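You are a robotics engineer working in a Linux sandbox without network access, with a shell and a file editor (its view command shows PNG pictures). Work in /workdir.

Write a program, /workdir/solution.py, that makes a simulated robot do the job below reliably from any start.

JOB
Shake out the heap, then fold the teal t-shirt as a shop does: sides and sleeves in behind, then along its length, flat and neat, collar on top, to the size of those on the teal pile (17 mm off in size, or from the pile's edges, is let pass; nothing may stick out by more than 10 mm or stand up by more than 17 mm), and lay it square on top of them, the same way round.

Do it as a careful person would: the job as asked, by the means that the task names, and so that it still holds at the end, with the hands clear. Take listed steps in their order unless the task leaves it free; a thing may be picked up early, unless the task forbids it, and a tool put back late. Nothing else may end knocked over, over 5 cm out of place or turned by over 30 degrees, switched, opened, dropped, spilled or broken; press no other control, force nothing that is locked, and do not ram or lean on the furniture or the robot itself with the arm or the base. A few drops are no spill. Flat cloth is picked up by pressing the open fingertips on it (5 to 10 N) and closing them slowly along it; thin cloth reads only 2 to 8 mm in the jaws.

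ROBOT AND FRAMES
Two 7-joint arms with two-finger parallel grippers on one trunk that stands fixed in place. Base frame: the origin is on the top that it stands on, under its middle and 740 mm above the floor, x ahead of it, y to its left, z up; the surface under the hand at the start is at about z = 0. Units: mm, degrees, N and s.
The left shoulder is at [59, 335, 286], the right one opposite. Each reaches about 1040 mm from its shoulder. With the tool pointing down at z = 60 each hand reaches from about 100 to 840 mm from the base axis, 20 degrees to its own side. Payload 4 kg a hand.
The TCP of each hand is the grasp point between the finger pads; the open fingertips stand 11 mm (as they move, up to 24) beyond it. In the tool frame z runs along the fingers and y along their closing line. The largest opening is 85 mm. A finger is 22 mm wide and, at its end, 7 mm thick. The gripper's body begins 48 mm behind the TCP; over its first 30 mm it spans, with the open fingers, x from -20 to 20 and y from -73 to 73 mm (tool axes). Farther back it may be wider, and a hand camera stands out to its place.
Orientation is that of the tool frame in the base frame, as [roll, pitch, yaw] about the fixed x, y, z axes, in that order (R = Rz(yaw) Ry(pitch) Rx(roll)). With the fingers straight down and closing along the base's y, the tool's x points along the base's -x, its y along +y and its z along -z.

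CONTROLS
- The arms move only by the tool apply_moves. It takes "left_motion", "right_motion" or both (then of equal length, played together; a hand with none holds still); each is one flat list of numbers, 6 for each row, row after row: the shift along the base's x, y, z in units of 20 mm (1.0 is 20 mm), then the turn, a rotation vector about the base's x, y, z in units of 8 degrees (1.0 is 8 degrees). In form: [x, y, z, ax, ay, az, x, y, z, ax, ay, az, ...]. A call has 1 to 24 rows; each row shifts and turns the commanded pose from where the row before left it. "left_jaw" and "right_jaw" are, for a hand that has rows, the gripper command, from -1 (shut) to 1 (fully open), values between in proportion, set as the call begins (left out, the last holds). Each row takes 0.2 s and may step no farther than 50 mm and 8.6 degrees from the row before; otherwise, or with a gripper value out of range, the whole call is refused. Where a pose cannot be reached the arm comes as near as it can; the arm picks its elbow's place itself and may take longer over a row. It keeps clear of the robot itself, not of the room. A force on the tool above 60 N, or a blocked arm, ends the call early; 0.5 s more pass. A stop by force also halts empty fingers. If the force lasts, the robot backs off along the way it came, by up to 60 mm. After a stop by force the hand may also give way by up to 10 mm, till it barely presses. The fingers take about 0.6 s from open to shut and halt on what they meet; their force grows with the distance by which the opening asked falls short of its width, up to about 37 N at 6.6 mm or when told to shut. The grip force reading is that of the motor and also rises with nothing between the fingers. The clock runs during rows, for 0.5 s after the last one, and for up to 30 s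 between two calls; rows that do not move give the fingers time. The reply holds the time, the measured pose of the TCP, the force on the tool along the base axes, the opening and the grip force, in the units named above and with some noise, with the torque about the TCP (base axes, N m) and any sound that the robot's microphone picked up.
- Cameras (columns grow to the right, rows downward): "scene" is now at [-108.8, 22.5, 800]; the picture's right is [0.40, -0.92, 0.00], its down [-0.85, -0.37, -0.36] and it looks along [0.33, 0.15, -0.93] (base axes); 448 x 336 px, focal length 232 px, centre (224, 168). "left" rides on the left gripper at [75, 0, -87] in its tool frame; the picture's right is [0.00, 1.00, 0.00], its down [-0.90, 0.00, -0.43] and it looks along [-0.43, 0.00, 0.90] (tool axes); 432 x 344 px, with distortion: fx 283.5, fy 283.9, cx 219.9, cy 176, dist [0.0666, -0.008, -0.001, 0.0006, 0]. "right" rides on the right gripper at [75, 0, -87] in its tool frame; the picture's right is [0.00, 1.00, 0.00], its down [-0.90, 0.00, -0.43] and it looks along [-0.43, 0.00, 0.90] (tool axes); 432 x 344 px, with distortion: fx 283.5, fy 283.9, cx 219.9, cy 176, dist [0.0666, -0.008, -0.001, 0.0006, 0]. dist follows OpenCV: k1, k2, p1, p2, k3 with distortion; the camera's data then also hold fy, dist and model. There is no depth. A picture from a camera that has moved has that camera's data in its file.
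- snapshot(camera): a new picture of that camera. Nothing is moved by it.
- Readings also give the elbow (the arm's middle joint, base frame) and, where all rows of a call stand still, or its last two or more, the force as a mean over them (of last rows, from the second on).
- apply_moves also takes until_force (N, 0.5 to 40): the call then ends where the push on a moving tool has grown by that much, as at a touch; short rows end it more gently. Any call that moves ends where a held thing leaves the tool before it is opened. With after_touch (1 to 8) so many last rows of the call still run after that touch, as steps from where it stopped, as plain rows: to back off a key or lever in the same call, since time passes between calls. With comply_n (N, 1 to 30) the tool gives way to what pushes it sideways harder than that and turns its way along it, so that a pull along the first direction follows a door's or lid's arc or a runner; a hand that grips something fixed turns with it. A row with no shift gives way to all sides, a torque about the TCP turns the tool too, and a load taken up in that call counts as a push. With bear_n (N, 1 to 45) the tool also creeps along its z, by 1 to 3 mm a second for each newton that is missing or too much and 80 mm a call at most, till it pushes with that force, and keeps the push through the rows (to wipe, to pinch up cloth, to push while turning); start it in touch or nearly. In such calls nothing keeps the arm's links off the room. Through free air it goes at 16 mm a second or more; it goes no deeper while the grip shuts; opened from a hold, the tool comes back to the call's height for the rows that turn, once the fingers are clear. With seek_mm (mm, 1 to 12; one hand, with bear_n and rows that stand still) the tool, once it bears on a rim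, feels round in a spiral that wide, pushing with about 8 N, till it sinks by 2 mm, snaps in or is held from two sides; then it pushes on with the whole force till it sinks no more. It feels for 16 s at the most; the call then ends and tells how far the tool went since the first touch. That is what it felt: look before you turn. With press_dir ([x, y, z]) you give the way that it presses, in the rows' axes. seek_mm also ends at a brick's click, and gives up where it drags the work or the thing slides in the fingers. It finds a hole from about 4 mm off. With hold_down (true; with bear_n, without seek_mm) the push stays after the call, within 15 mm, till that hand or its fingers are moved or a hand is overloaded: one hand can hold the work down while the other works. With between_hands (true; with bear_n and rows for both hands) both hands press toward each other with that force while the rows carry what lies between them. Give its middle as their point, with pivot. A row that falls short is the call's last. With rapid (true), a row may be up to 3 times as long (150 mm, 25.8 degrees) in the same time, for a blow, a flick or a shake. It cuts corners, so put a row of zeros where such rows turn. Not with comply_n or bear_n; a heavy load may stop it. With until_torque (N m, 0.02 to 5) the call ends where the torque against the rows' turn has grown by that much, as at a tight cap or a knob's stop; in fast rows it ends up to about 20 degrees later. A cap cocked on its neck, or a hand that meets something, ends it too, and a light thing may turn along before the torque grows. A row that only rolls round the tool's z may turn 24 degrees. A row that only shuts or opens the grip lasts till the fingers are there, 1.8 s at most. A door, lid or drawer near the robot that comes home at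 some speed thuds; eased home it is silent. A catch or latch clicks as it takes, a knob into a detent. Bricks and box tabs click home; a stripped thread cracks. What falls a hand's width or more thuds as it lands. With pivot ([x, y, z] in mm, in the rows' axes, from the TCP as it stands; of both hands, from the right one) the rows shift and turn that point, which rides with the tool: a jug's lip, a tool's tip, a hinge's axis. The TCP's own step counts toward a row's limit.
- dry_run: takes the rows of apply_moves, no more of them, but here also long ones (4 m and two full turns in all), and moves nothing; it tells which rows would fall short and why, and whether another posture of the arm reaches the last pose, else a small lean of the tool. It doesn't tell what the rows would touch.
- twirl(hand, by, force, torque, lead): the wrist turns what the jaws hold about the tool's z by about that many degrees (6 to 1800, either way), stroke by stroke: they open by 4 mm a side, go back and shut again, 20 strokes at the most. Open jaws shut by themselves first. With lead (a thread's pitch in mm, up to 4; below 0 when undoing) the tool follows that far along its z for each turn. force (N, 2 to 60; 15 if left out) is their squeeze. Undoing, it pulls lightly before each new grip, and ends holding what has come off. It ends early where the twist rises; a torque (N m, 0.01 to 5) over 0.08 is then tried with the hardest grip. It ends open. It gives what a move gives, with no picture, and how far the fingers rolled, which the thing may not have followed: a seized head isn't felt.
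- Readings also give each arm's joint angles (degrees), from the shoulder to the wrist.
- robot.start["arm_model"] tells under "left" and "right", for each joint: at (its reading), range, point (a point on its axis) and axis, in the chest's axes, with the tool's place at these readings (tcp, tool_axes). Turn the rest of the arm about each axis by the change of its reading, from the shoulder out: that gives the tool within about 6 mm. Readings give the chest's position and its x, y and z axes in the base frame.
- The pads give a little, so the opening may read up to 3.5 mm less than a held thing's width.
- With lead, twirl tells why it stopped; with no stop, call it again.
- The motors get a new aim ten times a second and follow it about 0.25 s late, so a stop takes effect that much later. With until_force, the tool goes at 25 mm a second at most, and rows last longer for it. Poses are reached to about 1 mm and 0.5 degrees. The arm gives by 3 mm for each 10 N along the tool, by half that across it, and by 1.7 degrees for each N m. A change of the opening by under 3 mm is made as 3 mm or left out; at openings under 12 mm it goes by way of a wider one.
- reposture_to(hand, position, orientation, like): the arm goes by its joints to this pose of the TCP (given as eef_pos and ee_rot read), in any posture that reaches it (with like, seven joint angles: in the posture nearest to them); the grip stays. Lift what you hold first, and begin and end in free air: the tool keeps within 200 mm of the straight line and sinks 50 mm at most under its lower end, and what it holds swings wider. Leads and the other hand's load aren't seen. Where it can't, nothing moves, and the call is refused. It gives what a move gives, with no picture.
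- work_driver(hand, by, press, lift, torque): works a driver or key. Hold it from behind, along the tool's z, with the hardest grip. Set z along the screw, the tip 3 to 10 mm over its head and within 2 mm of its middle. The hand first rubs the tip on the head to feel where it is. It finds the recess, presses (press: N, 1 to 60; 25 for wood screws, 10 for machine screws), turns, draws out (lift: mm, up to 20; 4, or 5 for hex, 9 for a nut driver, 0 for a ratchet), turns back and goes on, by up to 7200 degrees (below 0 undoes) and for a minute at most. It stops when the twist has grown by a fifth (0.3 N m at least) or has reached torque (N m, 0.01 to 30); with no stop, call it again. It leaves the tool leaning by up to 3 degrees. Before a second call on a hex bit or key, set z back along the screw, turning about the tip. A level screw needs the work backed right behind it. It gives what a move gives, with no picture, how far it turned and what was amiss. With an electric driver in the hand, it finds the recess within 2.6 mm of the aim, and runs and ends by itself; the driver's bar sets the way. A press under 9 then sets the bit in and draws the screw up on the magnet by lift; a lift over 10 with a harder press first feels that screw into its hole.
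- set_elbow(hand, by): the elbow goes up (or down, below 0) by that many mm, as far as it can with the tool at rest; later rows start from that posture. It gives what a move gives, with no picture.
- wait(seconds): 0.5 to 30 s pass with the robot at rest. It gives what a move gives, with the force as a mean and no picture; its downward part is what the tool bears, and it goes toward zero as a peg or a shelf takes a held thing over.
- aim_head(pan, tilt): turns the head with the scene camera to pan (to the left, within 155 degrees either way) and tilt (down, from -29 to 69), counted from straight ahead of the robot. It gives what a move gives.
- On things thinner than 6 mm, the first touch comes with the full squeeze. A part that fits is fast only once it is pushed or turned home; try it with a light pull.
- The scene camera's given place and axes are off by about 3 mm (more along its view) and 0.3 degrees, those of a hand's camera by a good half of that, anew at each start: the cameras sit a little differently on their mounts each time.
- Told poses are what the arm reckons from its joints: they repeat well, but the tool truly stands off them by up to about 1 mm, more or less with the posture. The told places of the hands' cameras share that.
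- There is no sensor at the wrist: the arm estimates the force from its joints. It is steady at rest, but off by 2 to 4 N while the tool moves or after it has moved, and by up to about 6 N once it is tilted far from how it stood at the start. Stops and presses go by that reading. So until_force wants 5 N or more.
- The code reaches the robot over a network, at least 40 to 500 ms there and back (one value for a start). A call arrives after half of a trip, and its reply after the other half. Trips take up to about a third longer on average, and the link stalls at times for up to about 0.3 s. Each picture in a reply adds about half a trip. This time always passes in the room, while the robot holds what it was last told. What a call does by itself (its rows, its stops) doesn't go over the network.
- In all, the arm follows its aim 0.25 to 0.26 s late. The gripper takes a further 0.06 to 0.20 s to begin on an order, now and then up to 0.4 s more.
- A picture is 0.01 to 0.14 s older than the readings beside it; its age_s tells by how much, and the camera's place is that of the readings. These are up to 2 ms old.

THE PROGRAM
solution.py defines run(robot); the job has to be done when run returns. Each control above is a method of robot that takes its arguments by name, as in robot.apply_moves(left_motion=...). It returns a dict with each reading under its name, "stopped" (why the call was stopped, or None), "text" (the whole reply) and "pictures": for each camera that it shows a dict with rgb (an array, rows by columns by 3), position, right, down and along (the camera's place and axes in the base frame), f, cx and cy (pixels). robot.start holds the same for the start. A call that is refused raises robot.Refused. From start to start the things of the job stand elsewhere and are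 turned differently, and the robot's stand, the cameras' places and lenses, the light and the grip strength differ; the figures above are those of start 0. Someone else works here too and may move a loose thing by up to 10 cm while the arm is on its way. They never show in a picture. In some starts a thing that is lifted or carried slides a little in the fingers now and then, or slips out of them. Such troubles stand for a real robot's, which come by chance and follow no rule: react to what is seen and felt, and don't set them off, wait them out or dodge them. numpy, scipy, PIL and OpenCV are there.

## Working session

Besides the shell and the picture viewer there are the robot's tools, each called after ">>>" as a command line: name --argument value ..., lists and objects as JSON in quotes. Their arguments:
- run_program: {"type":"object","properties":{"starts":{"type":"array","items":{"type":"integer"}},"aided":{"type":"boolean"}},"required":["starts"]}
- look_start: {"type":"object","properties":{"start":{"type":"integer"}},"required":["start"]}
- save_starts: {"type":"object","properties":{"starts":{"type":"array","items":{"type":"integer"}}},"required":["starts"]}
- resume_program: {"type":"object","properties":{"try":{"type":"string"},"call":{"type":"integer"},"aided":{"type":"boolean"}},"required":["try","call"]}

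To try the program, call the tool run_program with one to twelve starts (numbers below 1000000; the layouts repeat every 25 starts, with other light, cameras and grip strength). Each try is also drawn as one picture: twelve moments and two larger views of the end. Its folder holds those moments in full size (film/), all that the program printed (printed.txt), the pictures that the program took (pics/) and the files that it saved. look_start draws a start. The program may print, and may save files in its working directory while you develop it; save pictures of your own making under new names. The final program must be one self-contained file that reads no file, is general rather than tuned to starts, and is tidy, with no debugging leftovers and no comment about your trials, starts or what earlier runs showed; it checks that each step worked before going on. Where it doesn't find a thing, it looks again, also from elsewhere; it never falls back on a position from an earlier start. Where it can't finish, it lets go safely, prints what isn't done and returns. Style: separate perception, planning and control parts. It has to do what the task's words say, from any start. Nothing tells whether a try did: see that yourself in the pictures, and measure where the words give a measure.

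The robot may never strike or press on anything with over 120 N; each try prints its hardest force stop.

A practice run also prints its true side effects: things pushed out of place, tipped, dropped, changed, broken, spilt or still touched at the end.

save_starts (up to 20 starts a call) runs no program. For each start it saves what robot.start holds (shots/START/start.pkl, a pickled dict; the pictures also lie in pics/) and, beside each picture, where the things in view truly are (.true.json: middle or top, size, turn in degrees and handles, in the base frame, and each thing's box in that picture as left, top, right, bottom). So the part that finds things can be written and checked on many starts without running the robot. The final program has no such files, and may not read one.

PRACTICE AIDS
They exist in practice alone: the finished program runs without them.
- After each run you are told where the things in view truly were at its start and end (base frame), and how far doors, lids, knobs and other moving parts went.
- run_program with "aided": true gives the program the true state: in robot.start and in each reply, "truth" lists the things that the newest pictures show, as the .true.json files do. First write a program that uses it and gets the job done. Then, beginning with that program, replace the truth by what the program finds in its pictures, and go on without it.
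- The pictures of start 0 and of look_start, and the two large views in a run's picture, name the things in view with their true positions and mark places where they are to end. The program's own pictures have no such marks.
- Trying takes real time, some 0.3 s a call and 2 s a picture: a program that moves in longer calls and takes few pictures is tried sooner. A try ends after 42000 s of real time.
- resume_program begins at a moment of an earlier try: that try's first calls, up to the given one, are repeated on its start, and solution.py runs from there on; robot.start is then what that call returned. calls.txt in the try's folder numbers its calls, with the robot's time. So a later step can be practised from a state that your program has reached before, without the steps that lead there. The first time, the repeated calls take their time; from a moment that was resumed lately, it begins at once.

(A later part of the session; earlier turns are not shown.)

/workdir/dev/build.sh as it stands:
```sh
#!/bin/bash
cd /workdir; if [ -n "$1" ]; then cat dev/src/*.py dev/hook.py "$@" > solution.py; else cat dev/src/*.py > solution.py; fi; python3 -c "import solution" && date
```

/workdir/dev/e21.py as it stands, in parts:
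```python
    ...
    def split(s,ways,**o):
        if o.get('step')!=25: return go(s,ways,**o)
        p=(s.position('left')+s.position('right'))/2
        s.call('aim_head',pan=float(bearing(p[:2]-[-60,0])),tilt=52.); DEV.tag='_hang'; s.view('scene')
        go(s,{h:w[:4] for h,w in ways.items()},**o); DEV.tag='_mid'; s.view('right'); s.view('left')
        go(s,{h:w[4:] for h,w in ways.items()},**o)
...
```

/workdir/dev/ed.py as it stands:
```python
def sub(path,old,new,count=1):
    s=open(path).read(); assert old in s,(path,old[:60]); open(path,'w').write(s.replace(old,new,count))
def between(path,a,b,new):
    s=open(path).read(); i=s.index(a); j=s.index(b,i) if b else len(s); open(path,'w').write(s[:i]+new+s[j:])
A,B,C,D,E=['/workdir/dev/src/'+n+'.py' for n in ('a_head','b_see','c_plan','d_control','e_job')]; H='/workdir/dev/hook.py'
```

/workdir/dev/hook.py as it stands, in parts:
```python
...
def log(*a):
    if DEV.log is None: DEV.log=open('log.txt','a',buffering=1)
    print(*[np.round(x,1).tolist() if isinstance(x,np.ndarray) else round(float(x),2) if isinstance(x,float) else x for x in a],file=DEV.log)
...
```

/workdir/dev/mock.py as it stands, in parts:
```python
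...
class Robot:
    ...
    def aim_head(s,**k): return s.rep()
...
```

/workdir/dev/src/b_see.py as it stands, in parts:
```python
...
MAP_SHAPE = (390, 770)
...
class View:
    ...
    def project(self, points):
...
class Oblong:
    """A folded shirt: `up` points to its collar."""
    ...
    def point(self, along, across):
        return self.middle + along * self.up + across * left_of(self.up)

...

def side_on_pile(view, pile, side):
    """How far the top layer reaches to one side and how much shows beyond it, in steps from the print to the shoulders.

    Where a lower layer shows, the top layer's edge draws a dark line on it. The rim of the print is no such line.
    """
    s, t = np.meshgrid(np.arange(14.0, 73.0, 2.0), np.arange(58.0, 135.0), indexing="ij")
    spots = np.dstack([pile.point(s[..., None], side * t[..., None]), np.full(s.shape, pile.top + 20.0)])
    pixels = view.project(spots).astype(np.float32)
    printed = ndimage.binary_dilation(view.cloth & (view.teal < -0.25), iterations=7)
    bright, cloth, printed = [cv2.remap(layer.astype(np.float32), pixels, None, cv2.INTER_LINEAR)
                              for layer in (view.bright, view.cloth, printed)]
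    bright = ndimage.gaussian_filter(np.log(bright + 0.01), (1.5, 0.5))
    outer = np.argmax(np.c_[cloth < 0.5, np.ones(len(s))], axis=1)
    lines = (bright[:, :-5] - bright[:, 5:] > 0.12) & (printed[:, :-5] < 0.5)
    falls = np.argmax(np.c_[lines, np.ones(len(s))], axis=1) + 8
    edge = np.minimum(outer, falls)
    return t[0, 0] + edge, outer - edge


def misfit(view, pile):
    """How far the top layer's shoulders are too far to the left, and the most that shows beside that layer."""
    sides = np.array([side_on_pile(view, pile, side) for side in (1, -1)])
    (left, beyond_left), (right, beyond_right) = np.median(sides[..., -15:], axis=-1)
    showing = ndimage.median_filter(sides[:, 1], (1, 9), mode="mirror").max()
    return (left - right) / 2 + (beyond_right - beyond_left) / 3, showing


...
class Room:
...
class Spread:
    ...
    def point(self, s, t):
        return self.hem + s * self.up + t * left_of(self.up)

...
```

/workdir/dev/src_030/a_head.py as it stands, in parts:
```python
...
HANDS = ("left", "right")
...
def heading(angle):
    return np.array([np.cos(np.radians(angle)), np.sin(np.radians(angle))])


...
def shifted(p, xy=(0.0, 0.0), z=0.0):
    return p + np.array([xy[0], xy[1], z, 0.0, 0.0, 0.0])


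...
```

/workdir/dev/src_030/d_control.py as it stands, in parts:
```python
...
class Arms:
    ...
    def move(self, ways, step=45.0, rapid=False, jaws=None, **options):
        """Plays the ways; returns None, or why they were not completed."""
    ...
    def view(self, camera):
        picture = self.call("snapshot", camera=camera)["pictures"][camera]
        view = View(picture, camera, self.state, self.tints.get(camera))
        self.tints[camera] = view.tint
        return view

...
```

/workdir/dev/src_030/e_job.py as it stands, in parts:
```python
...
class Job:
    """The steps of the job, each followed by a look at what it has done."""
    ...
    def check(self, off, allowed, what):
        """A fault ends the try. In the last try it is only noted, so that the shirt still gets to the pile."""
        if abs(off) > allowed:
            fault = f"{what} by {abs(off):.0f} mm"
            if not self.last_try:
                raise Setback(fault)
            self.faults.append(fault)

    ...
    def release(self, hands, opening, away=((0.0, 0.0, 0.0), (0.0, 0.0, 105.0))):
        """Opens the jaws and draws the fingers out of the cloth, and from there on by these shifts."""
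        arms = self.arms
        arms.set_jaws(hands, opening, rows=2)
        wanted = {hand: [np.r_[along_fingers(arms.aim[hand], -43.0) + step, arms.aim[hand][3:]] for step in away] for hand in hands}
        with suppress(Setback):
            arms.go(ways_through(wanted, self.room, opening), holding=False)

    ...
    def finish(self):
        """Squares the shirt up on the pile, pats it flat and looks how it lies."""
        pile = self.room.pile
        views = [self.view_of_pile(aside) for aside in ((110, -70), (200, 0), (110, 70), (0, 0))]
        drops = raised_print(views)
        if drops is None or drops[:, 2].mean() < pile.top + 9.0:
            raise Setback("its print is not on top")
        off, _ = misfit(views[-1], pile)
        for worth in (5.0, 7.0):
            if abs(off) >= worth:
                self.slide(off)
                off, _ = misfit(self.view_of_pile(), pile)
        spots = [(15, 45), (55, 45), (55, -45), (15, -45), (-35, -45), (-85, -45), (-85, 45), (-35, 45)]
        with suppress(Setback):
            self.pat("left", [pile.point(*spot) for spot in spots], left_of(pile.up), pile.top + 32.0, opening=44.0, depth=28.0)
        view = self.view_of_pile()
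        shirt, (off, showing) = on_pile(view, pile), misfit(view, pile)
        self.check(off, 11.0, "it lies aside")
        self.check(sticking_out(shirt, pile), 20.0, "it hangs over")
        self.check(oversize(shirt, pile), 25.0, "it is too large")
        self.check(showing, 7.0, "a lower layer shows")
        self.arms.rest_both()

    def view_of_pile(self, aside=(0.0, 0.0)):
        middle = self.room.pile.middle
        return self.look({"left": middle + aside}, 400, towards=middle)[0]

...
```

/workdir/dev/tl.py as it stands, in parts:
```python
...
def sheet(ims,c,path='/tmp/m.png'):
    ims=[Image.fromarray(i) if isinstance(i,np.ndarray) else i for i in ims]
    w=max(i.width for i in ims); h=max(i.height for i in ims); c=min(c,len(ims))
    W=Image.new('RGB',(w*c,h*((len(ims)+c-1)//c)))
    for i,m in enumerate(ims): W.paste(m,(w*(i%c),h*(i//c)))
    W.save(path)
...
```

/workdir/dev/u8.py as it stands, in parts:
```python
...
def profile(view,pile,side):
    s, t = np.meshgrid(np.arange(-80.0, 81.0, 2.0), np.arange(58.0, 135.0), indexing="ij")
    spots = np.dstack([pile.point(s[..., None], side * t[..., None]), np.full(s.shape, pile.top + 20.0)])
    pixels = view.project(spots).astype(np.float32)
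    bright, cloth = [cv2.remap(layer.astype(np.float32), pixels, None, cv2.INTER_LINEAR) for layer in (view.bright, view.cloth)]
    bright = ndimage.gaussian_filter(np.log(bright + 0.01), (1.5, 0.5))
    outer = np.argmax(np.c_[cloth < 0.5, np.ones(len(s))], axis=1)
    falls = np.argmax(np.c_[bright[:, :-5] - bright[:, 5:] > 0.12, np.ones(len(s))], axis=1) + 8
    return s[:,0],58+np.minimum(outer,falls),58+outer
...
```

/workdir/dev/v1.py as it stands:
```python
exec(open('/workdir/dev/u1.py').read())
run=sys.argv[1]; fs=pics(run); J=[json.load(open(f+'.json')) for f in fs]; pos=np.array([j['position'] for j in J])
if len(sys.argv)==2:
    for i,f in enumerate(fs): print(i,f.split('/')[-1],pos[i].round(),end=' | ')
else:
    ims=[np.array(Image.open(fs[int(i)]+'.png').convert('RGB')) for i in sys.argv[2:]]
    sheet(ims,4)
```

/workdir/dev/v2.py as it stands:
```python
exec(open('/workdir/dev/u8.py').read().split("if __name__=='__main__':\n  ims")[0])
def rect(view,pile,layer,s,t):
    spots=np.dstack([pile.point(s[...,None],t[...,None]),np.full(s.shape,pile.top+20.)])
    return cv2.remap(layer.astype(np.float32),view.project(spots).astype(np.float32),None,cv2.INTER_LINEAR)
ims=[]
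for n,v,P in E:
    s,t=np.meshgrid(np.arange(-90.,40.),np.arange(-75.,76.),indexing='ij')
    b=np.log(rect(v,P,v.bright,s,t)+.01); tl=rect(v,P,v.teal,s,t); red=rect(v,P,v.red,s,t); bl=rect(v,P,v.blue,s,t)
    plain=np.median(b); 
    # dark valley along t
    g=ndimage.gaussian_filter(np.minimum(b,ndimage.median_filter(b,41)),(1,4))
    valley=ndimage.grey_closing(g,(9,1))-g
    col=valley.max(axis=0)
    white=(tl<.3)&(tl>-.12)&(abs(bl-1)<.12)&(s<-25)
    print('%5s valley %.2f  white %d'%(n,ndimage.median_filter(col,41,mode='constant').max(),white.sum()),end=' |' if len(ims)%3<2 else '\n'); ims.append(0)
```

```bash
cd /workdir; mv dev/v1.py dev/x1.py; mv dev/v2.py dev/x2.py; echo "exec(open('/workdir/dev/tl.py').read())" > dev/v2.py; cut -c1-200 dev/w1.py | head -30; python3 dev/x2.py 2>&1 | tail -25
```

```text
"""End views against the true pile: python3 dev/w1.py RUNNO [starts]"""
exec(open('/workdir/dev/v2.py').read())
import os
TRUE=pickle.load(open('/workdir/dev/truepiles.pkl','rb')) if os.path.exists('/workdir/dev/truepiles.pkl') else {}
def runs_of(args):
    return [f'{args[0]}_start{s}' for s in args[1:]] or sorted([r.split('/')[-1] for r in glob.glob(f'/workdir/runs/{args[0]}_start*')],key=lambda r:int(r.split('start')[1]))
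def tagged(run,tag,last=None):
    fs=sorted(glob.glob(f'/workdir/runs/{run}/snap_*.pkl')); sel=[i for i,f in enumerate(fs) if f.endswith(tag+'.pkl')]
    return load(run,sel[-last:] if last else sel)
def true_pile(run):
    k=int(run.split('start')[1])%25
    if k not in TRUE:
        for f in sorted(glob.glob(f'/workdir/runs/{run}/snap_*.pkl'))[:8]:
            for t in pickle.load(open(f,'rb'))['truth'] or []:
                if t['name']=='folded teal t-shirt' and t['centre'][2]>45: TRUE[k]=(t['centre'][0],t['centre'][1],t['yaw']+90)
        pickle.dump(TRUE,open('/workdir/dev/truepiles.pkl','wb'))
    if k not in TRUE: p=room_of(run)[0].pile; return Oblong(p.middle,p.up,189,229,62)
    x,y,a=TRUE[k]; return Oblong(np.array([x,y],float),heading(a),189,229,62)
def upright(vs,P,mm,z,label):
    c=Canvas(vs,P.middle,200,200,mm,z); c.box(P,(255,0,0)); n=c.im.shape[0]
    im=cv2.warpAffine(c.im,cv2.getRotationMatrix2D((n/2,n/2),-bearing(P.up),1),(n,n)); a,b=int(50/mm),int(70/mm)
    im=im[a:-a,b:-b].copy(); cv2.putText(im,label,(3,12),0,.45,(255,0,0),1); return im
if __name__=='__main__':
    ims=[]
    for run in runs_of(sys.argv[1:]):
        vs=tagged(run,'_pat',4)
        if not vs: print(run,'no end'); continue
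        P=true_pile(run); L=open(f'/workdir/runs/{run}/log.txt').read()
        t=[t for t in vs[0].truth or [] if t['name']=='teal t-shirt']; s=''
        if t:
  150 valley 0.03  white 1994 |  151 valley 0.03  white 2242 |  152 valley 0.04  white 1810
  153 valley 0.07  white 1999 |  154 valley 0.04  white 2095 |  156 valley 0.04  white 2273
  157 valley 0.04  white 2085 |  159 valley 0.08  white 2075 |  160 valley 0.03  white 2054
  161 valley 0.05  white 2160 |  163 valley 0.08  white 2172 |  164 valley 0.03  white 2243
   15 valley 0.04  white 2026 |   16 valley 0.04  white 2117 |   17 valley 0.03  white 2164
   18 valley 0.03  white 2044 |   19 valley 0.03  white 2165 |   20 valley 0.06  white 2060
   21 valley 0.04  white 2303 |   22 valley 0.05  white 1992 |   23 valley 0.04  white 2149
   24 valley 0.04  white 2600 |  40x valley 0.03  white 2078 |   40 valley 0.04  white 2171
   41 valley 0.03  white 2201 |   42 valley 0.04  white 2112 |   43 valley 0.02  white 1957
   44 valley 0.03  white 2292 |   45 valley 0.04  white 2030 |   46 valley 0.03  white 2118
  47x valley 0.04  white 2105 |   47 valley 0.08  white 2029 |   48 valley 0.03  white 2302
   49 valley 0.03  white 2389 |   73 valley 0.03  white 2311 |   98 valley 0.03  white 2314
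  200 valley 0.03  white 1993 |  202 valley 0.04  white 2075 |  204 valley 0.04  white 2151
  206 valley 0.04  white 2029 |  207 valley 0.03  white 2218 | 211x valley 0.04  white 2034
 211x valley 0.19  white 1965 | 211x valley 0.05  white 2092 |  211 valley 0.05  white 2164
 214x valley 0.52  white 482 |  214 valley 0.04  white 2152 |  215 valley 0.03  white 2230
  217 valley 0.03  white 2059 |  220 valley 0.04  white 1899 |  222 valley 0.05  white 2068
  223 valley 0.04  white 2142 |
```

```bash
cd /workdir; cat dev/e27.py | cut -c1-200; sed -n 1,60p dev/hook.py | cut -c1-200; grep -n "lay_on_pile" -A12 runs/027_start150/log.txt | cut -c1-200 | head -30
```

```text
CAP=3.0*3600


# ---- development hooks ----
import os, sys, time, pickle, traceback
def which(): return int(os.getcwd().split('start')[-1].split('_')[0])
class DEV: n=0; shots=0; truth=[]; tee=None; log=None; pile=None; tag=''; after=''; count={}
def log(*a):
    if DEV.log is None: DEV.log=open('log.txt','a',buffering=1)
    print(*[np.round(x,1).tolist() if isinstance(x,np.ndarray) else round(float(x),2) if isinstance(x,float) else x for x in a],file=DEV.log)
_call=Arms.call
T0=time.time(); CAP=1e9
def _logged(s,name,**k):
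    if time.time()-T0>CAP: raise TimeoutError('cap')
    t=time.time(); rep=_call(s,name,**k); DEV.n+=1; L=s.state
    if rep.get('truth'):
        DEV.truth=rep['truth']
        for q in DEV.truth:
            if q['name']=='teal t-shirt': DEV.tee=q
    if name=='snapshot':
        cam=k['camera']
        pickle.dump({'pic':rep['pictures'][cam],'cam':cam,'truth':rep.get('truth'),'state':{a:v for a,v in L.items() if a not in('pictures','text')}},open(f'snap_{DEV.shots:03d}_{cam}{DEV.tag}.pkl','w
        q=DEV.tee if rep.get('truth') else None
        log(f'   [{DEV.n}] snap{DEV.shots}',cam,DEV.tag,*([] if not q else [np.array(q['own_corners']+[q['neck']]).astype(int).tolist(),'top',q['top_z'],'open',q['lies_open']])); DEV.shots+=1
    elif name=='dry_run':
        if 'short' in rep['text']: log(f'   [{DEV.n}] dry',rep['text'][:170])
    else:
        f=lambda h:f"{np.round(L[h+'_eef_pos']).astype(int).tolist()} F{np.round(L[h+'_force']).astype(int).tolist()} w{L[h+'_grip_width']} q{[int(L[h+'_joint angles'][i]) for i in (0,1,2,6)]}"
        extra=[l[:200] for l in rep.get('text','').split('\n') if not l.startswith(('time','left_','right_','chest','head','left joints','right joints','pictures'))]
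        log(f"[{DEV.n}] t={L['time']:.1f} r={time.time()-t:.0f} L{f('left')} | R{f('right')}",*([] if name=='apply_moves' else [name]),*(['  !',extra] if extra else []))
    return rep
Arms.call=_logged
def spy(owner,name,before=None,after=None):
    f=getattr(owner,name) if owner else globals()[name]
    def g(*a,**k):
        if before: before(*a,**k)
        try: r=f(*a,**k)
        except Setback as e: log('SETBACK in',name,':',str(e)); raise
        if after: after(r,*a,**k)
        return r
    setattr(owner,name,g) if owner else globals().__setitem__(name,g)
def tagged(t): return lambda *a,**k: setattr(DEV,'tag',t(*a) if callable(t) else t)
def then(t): return lambda *a,**k: setattr(DEV,'after',t(*a) if callable(t) else t)
obl=lambda p:(p.middle,round(bearing(p.up),1),float(p.width),float(p.length),float(p.top))
spy(Job,'survey',None,lambda r,j:log('pile',*obl(j.room.pile),'wall',j.room.wall,'line',j.line))
spy(Job,'find_heap',tagged('_heap'))
spy(Job,'look_at_work',tagged(lambda *a:DEV.after))
spy(Job,'look_at_pile',tagged('_pile'),lambda r,j:log('pile2',*obl(j.room.pile)))
spy(Job,'pinch',tagged('_hover'),lambda r,j,poses,*a,**k:log('pinched',*poses.values(),[j.arms.width(h) for h in poses]))
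spy(Job,'open_heap',lambda j,l:log('OPEN',l.hands),then('_lay1'))
spy(Job,'spread_by_hem',lambda j,l:log('HEM'),then('_lay2'))
spy(Job,'draw_taut',None,lambda r,j,lane,*a:log('span',2*lane.half,2*r.half))
spy(Job,'fold_side',None,then(lambda r,j,f,h,c:'_side1' if h=='left' else '_side2'))
spy(None,'length_fold',lambda s,l:log('strip',s.hem,bearing(s.up),s.length,s.half),then('_fold'))
spy(Job,'pat',None,lambda *a,**k:setattr(DEV,'after',{'_side2':'_sidepat','_fold':'_foldpat'}.get(DEV.after,DEV.after)))
spy(Job,'finish',tagged('_pat')); spy(Job,'pat',None,lambda *a,**k:DEV.tag in('_pat','_slid') and setattr(DEV,'tag','_end'))
spy(Job,'let_go',lambda j:log('LETGO'))
spy(Job,'check',lambda j,off,allowed,what:log('check',what,float(off)))
spy(None,'flat_in',None,lambda f,s:log('flat',*([f.hem,bearing(f.up),f.length,f.half] if f else ['no',area_of(s)])))
spy(None,'hem_in',None,lambda h,*a:log('hem',*([int(distance(h.left,h.right)),int(bearing(h.out))]+['up']*bool(h.front_up) if h else ['no'])))
spy(None,'roughness_in',None,lambda r,*a:log('rough',1000*r))
```

```bash
cd /workdir; cat dev/src/d_control.py | sed -n 1,260p
```

```text
# --------------------------------------------------------------------------
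# Control
# --------------------------------------------------------------------------

OUT_OF_REACH = "out of reach"
SLIPPED = "left the tool"


class Arms:
    """Moves the hands through poses and keeps track of what was commanded."""

    def __init__(self, robot):
        self.robot = robot
        self.state = robot.start
        self.aim = {}
        self.jaws = {}
        self.tints = {}
        for hand in HANDS:
            self.adopt_measured(hand)

    def position(self, hand):
        return np.array(self.state[hand + "_eef_pos"], float)

    def force(self, hand):
        return np.array(self.state[hand + "_force"], float)

    def width(self, hand):
        return float(self.state[hand + "_grip_width"])

    def holds(self, hand):
        return self.jaws.get(hand) == 0.0 and self.width(hand) > 0.5

    def check_hold(self, hands):
        if not all(self.holds(hand) for hand in hands):
            raise Setback("the shirt has slipped out of a hand")

    def adopt_measured(self, hand):
        turn = Rotation.from_euler("xyz", self.state[hand + "_ee_rot"], degrees=True)
        fingers = turn.apply([0.0, 0.0, 1.0])
        lean = unit(fingers[:2]) * np.degrees(np.arccos(np.clip(-fingers[2], -1, 1)))
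        yaw = (leaning(lean).inv() * turn * FINGERS_DOWN.inv()).as_rotvec(degrees=True)[2]
        place = self.position(hand)
        roll = self.state[hand + "_joint angles"][6]
        near = azimuth(hand, place) + SIDE[hand] * (180.0 - roll)
        self.aim[hand] = pose(place, place[2], near + wrap(yaw - near), lean)

    def call(self, control, **arguments):
        reply = getattr(self.robot, control)(**arguments)
        if "left_eef_pos" in reply:
            self.state = reply
        return reply

    def sample(self, ways, step, turn):
        """Cuts the ways of both hands into rows that are played together."""
        ways = {hand: np.vstack([self.aim[hand], way]) for hand, way in ways.items()}
        counts = 1
        for way in ways.values():
            d = np.diff(way, axis=0)
            need = np.maximum(np.linalg.norm(d[:, :3], axis=1) / step,
                              (np.abs(d[:, 3]) + np.hypot(d[:, 4], d[:, 5])) / turn)
            counts = np.maximum(counts, np.ceil(need - 1e-6).astype(int))
        return {hand: [way[0]] + [a + (b - a) * (i + 1) / n
                                  for a, b, n in zip(way, way[1:], counts) for i in range(n)]
                for hand, way in ways.items()}

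    @staticmethod
    def rows(poses):
        flat = []
        for a, b in zip(poses, poses[1:]):
            turn = (rotation_of(b) * rotation_of(a).inv()).as_rotvec(degrees=True)
            flat += [float(v) for v in np.r_[(b - a)[:3] / 20.0, turn / 8.0]]
        return flat

    def move(self, ways, step=45.0, rapid=False, jaws=None, **options):
        """Plays the ways; returns None, or why they were not completed."""
        if rapid:
            options["rapid"] = True
        samples = self.sample(ways, step, 24.0 if rapid else 8.0)
        for hand, opening in (jaws or {}).items():
            options[hand + "_jaw"] = float(np.clip(2.0 * opening / WIDE_OPEN - 1.0, -1, 1))
            self.jaws[hand] = opening
        count = len(next(iter(samples.values()))) - 1
        for first in range(0, count, 24):
            part = {hand: poses[first:first + 25] for hand, poses in samples.items()}
            reply = self.call("apply_moves", **{h + "_motion": self.rows(p) for h, p in part.items()}, **options)
            self.aim.update({hand: poses[-1].copy() for hand, poses in part.items()})
            trouble = reply["stopped"] or (OUT_OF_REACH if OUT_OF_REACH in reply["text"] else None)
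            if trouble or "bear_n" in options:
                for hand in ways:
                    self.adopt_measured(hand)
            if trouble:
                return trouble
        return None

    def off(self, ways):
        """How far the hands are from each step of their ways."""
        return np.max([np.linalg.norm(np.array(way)[:, :3] - self.position(hand), axis=1) for hand, way in ways.items()], axis=0)

    def go(self, ways, holding=True, **options):
        """Like move, for ways that have to be completed; a pose on the way that is out of reach is passed over."""
        ways = {hand: np.atleast_2d(way) for hand, way in ways.items()}
        while True:
            trouble = self.move(ways, **options)
            if not trouble:
                return
            off = self.off(ways)
            passable = trouble == OUT_OF_REACH or (SLIPPED in trouble and not holding)
            if passable and off[-1] < 6.0:
                return
            if not passable or off.argmin() == len(off) - 1:
                raise Setback(trouble)
            ways = {hand: way[off.argmin() + 1:] for hand, way in ways.items()}

    def straighten(self, hand):
        """Brings the elbow back to its highest place if it has wandered; for free air only."""
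        p = self.aim[hand]
        joints = upright_joints(hand, p)
        if abs(joints - self.state[hand + "_joint angles"])[:3].max() > 14.0:
            try:
                self.call("reposture_to", hand=hand, position=p[:3].tolist(), like=joints.tolist(),
                          orientation=rotation_of(p).as_euler("xyz", degrees=True).tolist())
            except self.robot.Refused:
                return
            self.adopt_measured(hand)

    def travel(self, poses, opening=None):
        """Takes empty hands through free air; if they are held up, by way of their resting places."""
        jaws = None if opening is None else {hand: opening for hand in poses}
        if self.move(poses, step=110.0, rapid=True, jaws=jaws):
            self.rest_both()
            for hand, p in poses.items():
                self.move({hand: shifted(p, z=max(250.0 - p[2], 0.0))}, step=110.0, rapid=True)
                self.straighten(hand)
                self.go({hand: p})

    def rest(self, hand):
        here = self.aim[hand]
        if distance(here[:3], rest_pose(hand)[:3]) < 5.0:
            return
        self.move({hand: [shifted(here, z=max(220.0 - here[2], 0.0)), rest_pose(hand)]}, step=110.0, rapid=True)
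        self.straighten(hand)

    def rest_both(self):
        """The hand that reaches farther over to the other side goes first."""
        for hand in sorted(HANDS, key=lambda hand: SIDE[hand] * self.aim[hand][1]):
            self.rest(hand)

    def set_jaws(self, hands, opening, rise=0.6, rows=4):
        self.go({hand: [shifted(self.aim[hand], z=rise * (i + 1) / rows) for i in range(rows)] for hand in hands},
                holding=False, jaws={hand: opening for hand in hands})

    def view(self, camera):
        picture = self.call("snapshot", camera=camera)["pictures"][camera]
        view = View(picture, camera, self.state, self.tints.get(camera))
        self.tints[camera] = view.tint
        return view

    def look_from(self, poses):
        self.travel(poses, WIDE_OPEN)
        views = [self.view(hand) for hand in poses]
        for hand in poses:
            self.straighten(hand)
        return views

    def press(self, poses, force=9.0):
        """Lowers the fingertips on to the cloth till they push with about this force."""
        self.go({hand: [shifted(p, z=40.0), shifted(p, z=9.0)] for hand, p in poses.items()}, holding=False)
        for _ in range(3):
            ways = {}
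            for hand, p in poses.items():
                felt, height = self.force(hand)[2], self.aim[hand][2] - p[2]
                step = -8.5 if felt < 4.0 and height > 5.0 else (felt - force) * 0.3
                if abs(step) > 1.0 and height + step > -3.5:
                    ways[hand] = shifted(self.aim[hand], z=step)
            if not ways:
                break
            self.go(ways, holding=False)

    def feel(self, hand, p, depth, force=7.0):
        """Lowers the fingertips from this pose till they push with this force; tells how far they went."""
        self.go({hand: p}, holding=False)
        free = self.force(hand)[2]
        for down in np.arange(4.0, depth, 4.0):
            self.go({hand: shifted(p, z=-down)}, holding=False)
            if self.force(hand)[2] - free > force:
                return down
        return depth
```

```bash
cd /workdir; sed -n 240,300p runs/030_start214/calls.txt | tr '\n' ';' | sed 's/apply_moves/m/g; s/ s / /g'; echo; grep -h "pinched" runs/027_start1*/log.txt | awk -F'] ' '{print $NF}' | head -0; for r in runs/027_start*; do grep "pinched" $r/log.txt | tail -1 | sed 's/.*\] \[\([0-9.]*, [0-9.]*\)\]$/\1/'; done; grep -n "pinched" -B8 -A10 runs/027_start150/log.txt | tail -20 | cut -c1-220
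```

```text
240 510.6 m;241 511.4 m;242 512.2 m;243 513.1 m;244 513.9 m;245 514.8 m;246 515.6 m;247 516.4 m;248 517.2 m;249 518.1 m;250 518.9 m;251 525.1 m;252 530.2 m;253 533.7 m;254 539.1 m;255 540.5 m;256 542.0 m;257 544.9 m;258 545.1 snapshot;259 545.3 snapshot;260 548.4 reposture_to;261 551.4 reposture_to;262 553.9 m;263 559.1 reposture_to;264 561.8 reposture_to;265 561.9 snapshot;266 562.2 snapshot;267 563.4 m;268 564.9 m;269 565.8 m;270 566.6 m;271 569.5 m;272 572.6 m;273 574.8 m;274 577.8 m;275 582.6 m;276 584.8 m;277 586.3 m;278 589.0 m;279 589.1 snapshot;280 589.4 snapshot;281 593.5 reposture_to;282 596.9 m;283 600.2 reposture_to;284 602.5 reposture_to;285 602.6 snapshot;286 602.8 snapshot;287 604.0 m;288 605.3 m;289 606.1 m;290 608.7 m;291 612.2 m;292 614.4 m;293 617.9 m;294 623.2 m;295 624.6 m;296 626.3 m;297 629.6 m;298 629.7 snapshot;299 629.9 snapshot;300 636.0 reposture_to;
8.5, 7.9
8.0, 7.6
6.8, 7.3
8.0, 7.7
7.1, 7.6
7.1, 7.6
8.4, 7.2
7.6, 8.0
7.8, 8.7
7.9, 7.9
7.1, 6.4
7.6, 8.0
--
202-[173] t=382.2 r=1 L[381, 2, 220] F[0, 0, 0] w50.4 q[46, 24, 0, -131] | R[381, -142, 223] F[0, 0, 0] w50.4 q[13, 9, -3, 82] reposture_to
203-   [174] snap36 left _hover [[206, -46, 5], [210, -83, 5], [305, -96, 22], [294, -17, 11], [180, -62, 2]] top 36.0 open 0.28
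204-   [175] snap37 right _hover [[206, -46, 5], [210, -83, 5], [305, -96, 22], [294, -17, 11], [180, -62, 2]] top 36.0 open 0.28
205-[176] t=383.7 r=1 L[381, 2, 111] F[0, -1, -2] w50.4 q[46, 33, 0, -130] | R[381, -140, 113] F[1, 0, 1] w50.4 q[12, 23, -5, 97]
206-[177] t=385.6 r=26 L[381, 3, 30] F[0, -1, 2] w50.4 q[46, 41, 1, -130] | R[381, -139, 32] F[2, 2, 2] w50.4 q[4, 36, -15, 107]
207-[178] t=386.5 r=21 L[381, 2, 27] F[-1, 0, 11] w51.7 q[46, 42, 1, -129] | R[380, -139, 28] F[0, 0, 13] w52.0 q[4, 37, -16, 107]
208-[179] t=387.3 r=16 L[381, 2, 27] F[-1, 1, 11] w52.0 q[45, 42, 1, -129] | R[380, -139, 28] F[0, 0, 10] w51.7 q[4, 37, -15, 107]
209-[180] t=389.7 r=62 L[381, 0, 30] F[-3, -2, 16] w8.5 q[46, 41, 1, -129] | R[380, -138, 32] F[-3, 0, 20] w7.9 q[4, 37, -16, 107]
210:pinched [381.2, 2.3, 20.6, 266.0, -0.0, -0.0] [381.1, -140.5, 23.0, -94.0, 1.3, 18.0] [8.5, 7.9]
211-[181] t=395.4 r=157 L[437, 377, 302] F[-1, -3, -1] w7.2 q[7, 11, 24, -87] | R[462, 239, 302] F[1, 1, 1] w6.8 q[50, 50, -8, 51]
212-[182] t=396.4 r=22 L[395, 410, 302] F[-1, -3, -1] w7.2 q[4, 7, 26, -83] | R[422, 272, 301] F[1, 1, 0] w6.8 q[55, 51, -8, 48]
213-[183] t=400.3 r=113 L[180, 340, 105] F[0, -3, 0] w7.2 q[5, 18, 24, -76] | R[194, 201, 105] F[3, 2, 3] w6.8 q[73, 41, -5, 26]
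214-[184] t=401.7 r=41 L[180, 340, 105] F[-1, -1, 0] w34.4 q[5, 18, 24, -76] | R[193, 201, 104] F[2, 0, 2] w34.0 q[73, 41, -5, 26]
215-[185] t=403.4 r=35 L[253, 366, 275] F[-1, -2, -1] w34.4 q[8, 4, 26, -88] | R[248, 216, 278] F[2, 0, 0] w34.0 q[69, 35, -5, 34]
216-[186] t=407.2 r=3 L[357, 62, 315] F[-1, -1, 1] w34.4 q[48, 12, 9, -127] | R[360, -79, 316] F[2, 0, -2] w34.0 q[21, 4, -7, 66]
217-[187] t=409.3 r=2 L[357, 62, 314] F[-1, -1, 1] w34.4 q[48, 12, 9, -127] | R[340, -519, 380] F[3, -1, -1] w34.0 q[-12, 2, 24, 16]
218-[188] t=411.9 r=2 L[357, 62, 314] F[-1, -1, 1] w34.4 q[48, 12, 9, -127] | R[340, -520, 380] F[3, 0, 0] w34.0 q[-32, 3, 1, 14] reposture_to
219-[189] t=415.7 r=3 L[297, 250, 316] F[0, -1, 0] w85.1 q[50, -7, 23, -8] | R[340, -520, 380] F[3, 0, 0] w34.0 q[-32, 3, 1, 14]
220-   [190] snap38 left _pat [[309, 336, 67], [341, 262, 67], [276, 248, 71], [255, 322, 75], [371, 308, 64]] top 101.0 open 0.29
```

```bash
cd /workdir; sed -n 155,222p runs/030_start214/calls.txt | tr '\n' ';' | sed 's/apply_moves/m/g; s/ s / /g'; echo; python3 - <<'EOF'
L=[l.split() for l in open('/workdir/runs/030_start214/calls.txt')]
k=0
for l in L:
    if l[-1]=='snapshot':
        if 36<=k<=47: print(k,l)
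        k+=1
EOF
```

```text
155 337.4 snapshot;156 338.6 m;157 339.8 m;158 340.7 m;159 341.5 m;160 344.8 m;161 348.9 m;162 350.4 m;163 351.9 m;164 356.1 m;165 356.2 snapshot;166 356.4 snapshot;167 362.4 reposture_to;168 368.1 reposture_to;169 370.7 m;170 372.2 reposture_to;171 375.3 m;172 379.8 reposture_to;173 385.2 m;174 386.0 m;175 389.6 m;176 393.5 reposture_to;177 394.8 m;178 394.9 snapshot;179 396.7 reposture_to;180 400.0 m;181 400.1 snapshot;182 400.3 snapshot;183 403.2 reposture_to;184 409.7 m;185 412.2 reposture_to;186 412.3 snapshot;187 412.6 snapshot;188 413.7 m;189 415.1 m;190 415.9 m;191 416.8 m;192 417.6 m;193 420.2 m;194 426.4 m;195 428.3 m;196 433.1 m;197 434.3 m;198 436.3 m;199 440.2 m;200 443.0 m;201 445.8 reposture_to;202 447.9 m;203 448.1 snapshot;204 451.7 reposture_to;205 452.8 m;206 452.9 snapshot;207 454.1 m;208 454.2 snapshot;209 455.7 reposture_to;210 457.7 m;211 457.8 snapshot;212 460.1 m;213 462.2 reposture_to;214 463.6 m;215 464.5 m;216 465.3 m;217 466.1 m;218 466.9 m;219 467.8 m;220 473.7 m;221 479.2 m;222 481.2 m;
36 ['166', '356.4', 's', 'snapshot']
37 ['178', '394.9', 's', 'snapshot']
38 ['181', '400.1', 's', 'snapshot']
39 ['182', '400.3', 's', 'snapshot']
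40 ['186', '412.3', 's', 'snapshot']
41 ['187', '412.6', 's', 'snapshot']
42 ['203', '448.1', 's', 'snapshot']
43 ['206', '452.9', 's', 'snapshot']
44 ['208', '454.2', 's', 'snapshot']
45 ['211', '457.8', 's', 'snapshot']
46 ['223', '481.4', 's', 'snapshot']
47 ['227', '487.3', 's', 'snapshot']
```

```bash
cd /workdir; cat > solution.py <<'EOF'
import numpy as np
def run(robot):
    s=robot.start
    for k in s:
        if any(w in k for w in('width','eef_pos','force','ee_rot')): print(k,s[k])
    robot.snapshot(camera='left'); robot.snapshot(camera='right')
    robot.aim_head(pan=60,tilt=55); robot.snapshot(camera='scene')
EOF
```

```text
(no output)
```

>>> resume_program --try "030_start214" --call 196 --aided true

```text
start 214: the program ran to its end; ended at 436 s after 4 calls; force stops 0; side effects: kids tee is still touched; picture: runs/031_start214/film.png
truly, at the start (base frame, mm): teal t-shirt middle [254.0, 244.0, 32.0], its own corners (two of the hem, then the upper outer ends) [[179.0, 272.0, 1.0], [249.0, 250.0, 1.0], [259.0, 134.0, 1.0], [235.0, 337.0, 1.0]], the middle of its top edge [321.0, 189.0, 5.0], 21% lying open; yellow duster middle [440.0, -170.0, 20.0], its own corners [[502.0, -162.0, 1.0], [578.0, -225.0, 17.0], [341.0, -274.0, 2.0], [389.0, -79.0, 1.0]], 27% lying open; folded teal t-shirt middle [229.0, 592.0, 52.0], turned -59.0 degrees; folded teal t-shirt middle [238.0, 591.0, 31.0], turned -58.0 degrees
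truly, at the end (base frame, mm): teal t-shirt middle [215.0, 588.0, 78.0], its own corners (two of the hem, then the upper outer ends) [[253.0, 639.0, 67.0], [268.0, 583.0, 68.0], [281.0, 564.0, 63.0], [222.0, 635.0, 79.0]], the middle of its top edge [322.0, 661.0, 63.0], 27% lying open; folded teal t-shirt middle [229.0, 591.0, 52.0], turned -59.0 degrees; folded teal t-shirt middle [238.0, 591.0, 31.0], turned -58.0 degrees; folded teal t-shirt middle [231.0, 592.0, 10.0], turned -61.0 degrees
left_eef_pos [126.8, 608.5, 106.7]
left_ee_rot [180.0, -0.5, 122.1]
left_force [1.5, 1.4, 2.7]
left_grip_width 8.0
left_grasp_force 18.9
right_eef_pos [187.7, 485.3, 105.4]
right_ee_rot [169.0, -21.7, 124.3]
right_force [-0.6, 2.5, 3.1]
right_grip_width 7.2
right_grasp_force 22.2
```

```bash
cd /workdir; cp dev/clean_030.py solution.py; ls runs/031_start214/pics | tail -12; ls runs/031_start214/film; python3 - <<'EOF'
exec(open('/workdir/dev/tl.py').read())
fs=sorted(glob.glob('/workdir/runs/031_start214/pics/*.png'))[-3:]
sheet([Image.open(f).convert('RGB') for f in fs]+[Image.open(f).convert('RGB').resize((448,336)) for f in sorted(glob.glob('/workdir/runs/031_start214/film/*'))[-3:]],3)
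EOF
```

```text
236_left.json
236_left.png
237_right.json
237_right.png
239_scene.json
239_scene.png
00_0s.png
01_23s.png
02_41s.png
03_65s.png
04_95s.png
05_122s.png
06_155s.png
07_192s.png
08_241s.png
09_304s.png
10_370s.png
11_436s.png
```

View /tmp/m.png

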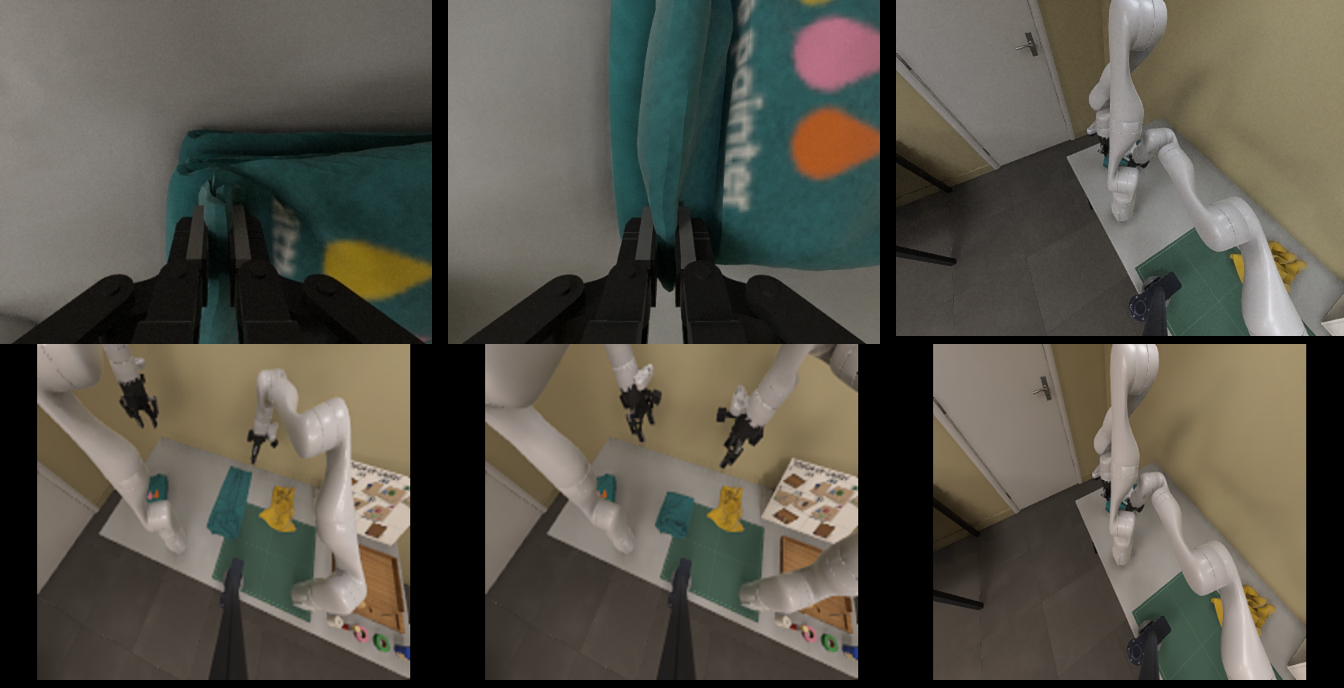

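```bash
cd /workdir; cat > /tmp/p.py <<'EOF'
exec(open('/workdir/dev/ed.py').read())
sub(B,'''def side_on_pile(view, pile, side):''','''def over_pile(view, pile, s, t, *layers):
    """These layers of a view, at the places (s, t) of a shirt that lies on the pile."""
    spots = np.dstack([pile.point(s[..., None], t[..., None]), np.full(s.shape, pile.top + 20.0)])
    pixels = view.project(spots).astype(np.float32)
    return [cv2.remap(layer.astype(np.float32), pixels, None, cv2.INTER_LINEAR) for layer in layers]


def pleat_on_pile(view, pile):
    """The length of the dark line that a pleat draws across the shirt's front."""
    s, t = np.meshgrid(np.arange(-90.0, 40.0), np.arange(-75.0, 76.0), indexing="ij")
    bright, = over_pile(view, pile, s, t, np.log(view.bright + 0.01))
    plain = ndimage.gaussian_filter(np.minimum(bright, ndimage.median_filter(bright, 41)), (1.0, 4.0))
    return float(((ndimage.grey_closing(plain, (9, 1)) - plain).max(axis=0) > 0.15).sum())


def side_on_pile(view, pile, side):''')
sub(B,'''    spots = np.dstack([pile.point(s[..., None], side * t[..., None]), np.full(s.shape, pile.top + 20.0)])
    pixels = view.project(spots).astype(np.float32)
    printed = ndimage.binary_dilation(view.cloth & (view.teal < -0.25), iterations=7)
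    bright, cloth, printed = [cv2.remap(layer.astype(np.float32), pixels, None, cv2.INTER_LINEAR)
                              for layer in (view.bright, view.cloth, printed)]
''','''    printed = ndimage.binary_dilation(view.cloth & (view.teal < -0.25), iterations=7)
    bright, cloth, printed = over_pile(view, pile, s, side * t, view.bright, view.cloth, printed)
''')
sub(E,'''        self.check(showing, 7.0, "a lower layer shows")
''','''        self.check(showing, 7.0, "a lower layer shows")
        self.check(pleat_on_pile(view, pile), 25.0, "its front is pleated")
''')
EOF
python3 /tmp/p.py; cat > dev/x2.py <<'EOF'
exec(open('/workdir/dev/u8.py').read().split("if __name__=='__main__':\n  ims")[0])
t=time.time()
print(' '.join('%s:%d/%d'%(n,pleat_on_pile(v,P),misfit(v,P)[1]) for n,v,P in E),(time.time()-t)/len(E))
EOF
python3 dev/x2.py 2>&1 | tail -5
cat > dev/e31.py <<'EOF'

AWAY=((-8, 0), (20, 60), (60, 130))
def run(robot):
    job=Job(robot); arms=job.arms; arms.jaws={h:0. for h in HANDS}
    pile=Oblong(np.array([225.,588.]),heading(31.),179.,220.,57.)
    job.room=Room(700.,np.zeros(MAP_SHAPE,bool),pile)
    job.release(HANDS, 34.0, [np.r_[ahead * pile.up, z] for ahead, z in AWAY])
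    for h in HANDS: robot.snapshot(camera=h)
    arms.move({h:shifted(arms.aim[h],(200.,-150.),60.) for h in HANDS},step=80.,rapid=True)
    job.view_of_pile((110,-70)); job.view_of_pile()
EOF
cat dev/src/*.py dev/e31.py > solution.py; python3 -c "import solution"
```

```text
150:0/0 151:0/0 152:0/9 153:0/0 154:0/8 156:0/0 157:0/0 159:0/3 160:0/0 161:0/4 163:0/0 164:0/4 15:0/2 16:0/0 17:0/2 18:0/3 19:0/1 20:0/3 21:0/1 22:0/5 23:0/1 24:0/1 40x:0/17 40:0/2 41:0/2 42:0/9 43:0/0 44:0/0 45:0/7 46:0/0 47x:0/14 47:0/1 48:0/0 49:0/0 73:0/6 98:0/0 200:0/0 202:0/0 204:0/0 206:0/2 207:0/6 211x:0/1 211x:45/1 211x:0/0 211:0/1 214x:111/0 214:0/0 215:0/1 217:0/0 220:0/0 222:0/0 223:0/0 0.25053362662975603
```

>>> resume_program --try "030_start214" --call 196 --aided true

```text
start 214: the program ran to its end; ended at 454 s after 13 calls; force stops 0; side effects: none; picture: runs/032_start214/film.png
truly, at the start (base frame, mm): teal t-shirt middle [254.0, 244.0, 32.0], its own corners (two of the hem, then the upper outer ends) [[179.0, 272.0, 1.0], [249.0, 250.0, 1.0], [259.0, 134.0, 1.0], [235.0, 337.0, 1.0]], the middle of its top edge [321.0, 189.0, 5.0], 21% lying open; yellow duster middle [440.0, -170.0, 20.0], its own corners [[502.0, -162.0, 1.0], [578.0, -225.0, 17.0], [341.0, -274.0, 2.0], [389.0, -79.0, 1.0]], 27% lying open; folded teal t-shirt middle [229.0, 592.0, 52.0], turned -59.0 degrees; folded teal t-shirt middle [238.0, 591.0, 31.0], turned -58.0 degrees
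truly, at the end (base frame, mm): teal t-shirt middle [214.0, 587.0, 77.0], its own corners (two of the hem, then the upper outer ends) [[254.0, 640.0, 67.0], [269.0, 584.0, 67.0], [282.0, 565.0, 63.0], [223.0, 636.0, 80.0]], the middle of its top edge [321.0, 661.0, 64.0], 30% lying open; folded teal t-shirt middle [229.0, 591.0, 52.0], turned -59.0 degrees; folded teal t-shirt middle [238.0, 591.0, 31.0], turned -58.0 degrees; leaflet middle [538.0, -570.0, 133.0], turned -90.0 degrees; wooden caddy middle [228.0, -625.0, 35.0], turned -90.0 degrees; sanding block middle [107.0, -425.0, 18.0], turned -90.0 degrees
```

```bash
cd /workdir; cat > dev/x3.py <<'EOF'
exec(open('/workdir/dev/tl.py').read())
ims=[]
for r in sys.argv[1:]:
    fs=sorted(glob.glob(f'/workdir/runs/{r}_start*/pics/*.png'))[-4:]
    ims+=[Image.open(f).convert('RGB') for f in fs]
sheet(ims,4)
EOF
python3 dev/x3.py 032
```

```text
(no output)
```

View /tmp/m.png

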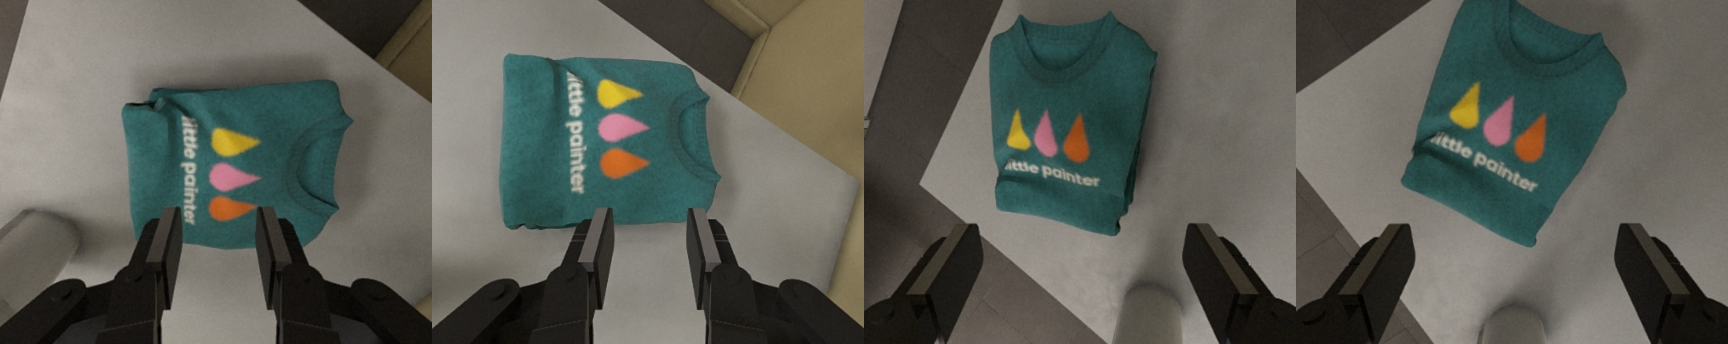

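```bash
cd /workdir; dev/build.sh dev/e27.py; python3 dev/mock.py 027_start157 2>&1 | cut -c1-120 | tail -4; dev/build.sh; cp solution.py dev/clean_033.py; md5sum solution.py; python3 -m pyflakes solution.py 2>&1 | head; awk 'length>140' solution.py | wc -l; wc -l solution.py; diff dev/clean_030.py solution.py
```

```text
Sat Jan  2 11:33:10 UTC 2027
check it is too large 16.64
check a lower layer shows 0.0
check its front is pleated 0.0

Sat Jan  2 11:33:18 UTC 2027
c6220f0c2478a8a6db5430a19f090e90  solution.py
python3.13: No module named pyflakes
0
1639 solution.py
448a449,463
> def over_pile(view, pile, s, t, *layers):
>     """These layers of a view, at the places (s, t) of a shirt that lies on the pile."""
>     spots = np.dstack([pile.point(s[..., None], t[..., None]), np.full(s.shape, pile.top + 20.0)])
>     pixels = view.project(spots).astype(np.float32)
>     return [cv2.remap(layer.astype(np.float32), pixels, None, cv2.INTER_LINEAR) for layer in layers]
> 
> 
> def pleat_on_pile(view, pile):
>     """The length of the dark line that a pleat draws across the shirt's front."""
>     s, t = np.meshgrid(np.arange(-90.0, 40.0), np.arange(-75.0, 76.0), indexing="ij")
>     bright, = over_pile(view, pile, s, t, np.log(view.bright + 0.01))
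>     plain = ndimage.gaussian_filter(np.minimum(bright, ndimage.median_filter(bright, 41)), (1.0, 4.0))
>     return float(((ndimage.grey_closing(plain, (9, 1)) - plain).max(axis=0) > 0.15).sum())
> 
> 
452c467
<     Where a lower layer shows, the top layer's edge draws a dark line on it.
---
>     Where a lower layer shows, the top layer's edge draws a dark line on it. The rim of the print is no such line.
455,457c470,471
<     spots = np.dstack([pile.point(s[..., None], side * t[..., None]), np.full(s.shape, pile.top + 20.0)])
<     pixels = view.project(spots).astype(np.float32)
<     bright, cloth = [cv2.remap(layer.astype(np.float32), pixels, None, cv2.INTER_LINEAR) for layer in (view.bright, view.cloth)]
---
>     printed = ndimage.binary_dilation(view.cloth & (view.teal < -0.25), iterations=7)
>     bright, cloth, printed = over_pile(view, pile, s, side * t, view.bright, view.cloth, printed)
460c474,475
<     falls = np.argmax(np.c_[bright[:, :-5] - bright[:, 5:] > 0.12, np.ones(len(s))], axis=1) + 8
---
>     lines = (bright[:, :-5] - bright[:, 5:] > 0.12) & (printed[:, :-5] < 0.5)
>     falls = np.argmax(np.c_[lines, np.ones(len(s))], axis=1) + 8
1596a1612
>         self.check(pleat_on_pile(view, pile), 25.0, "its front is pleated")
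```

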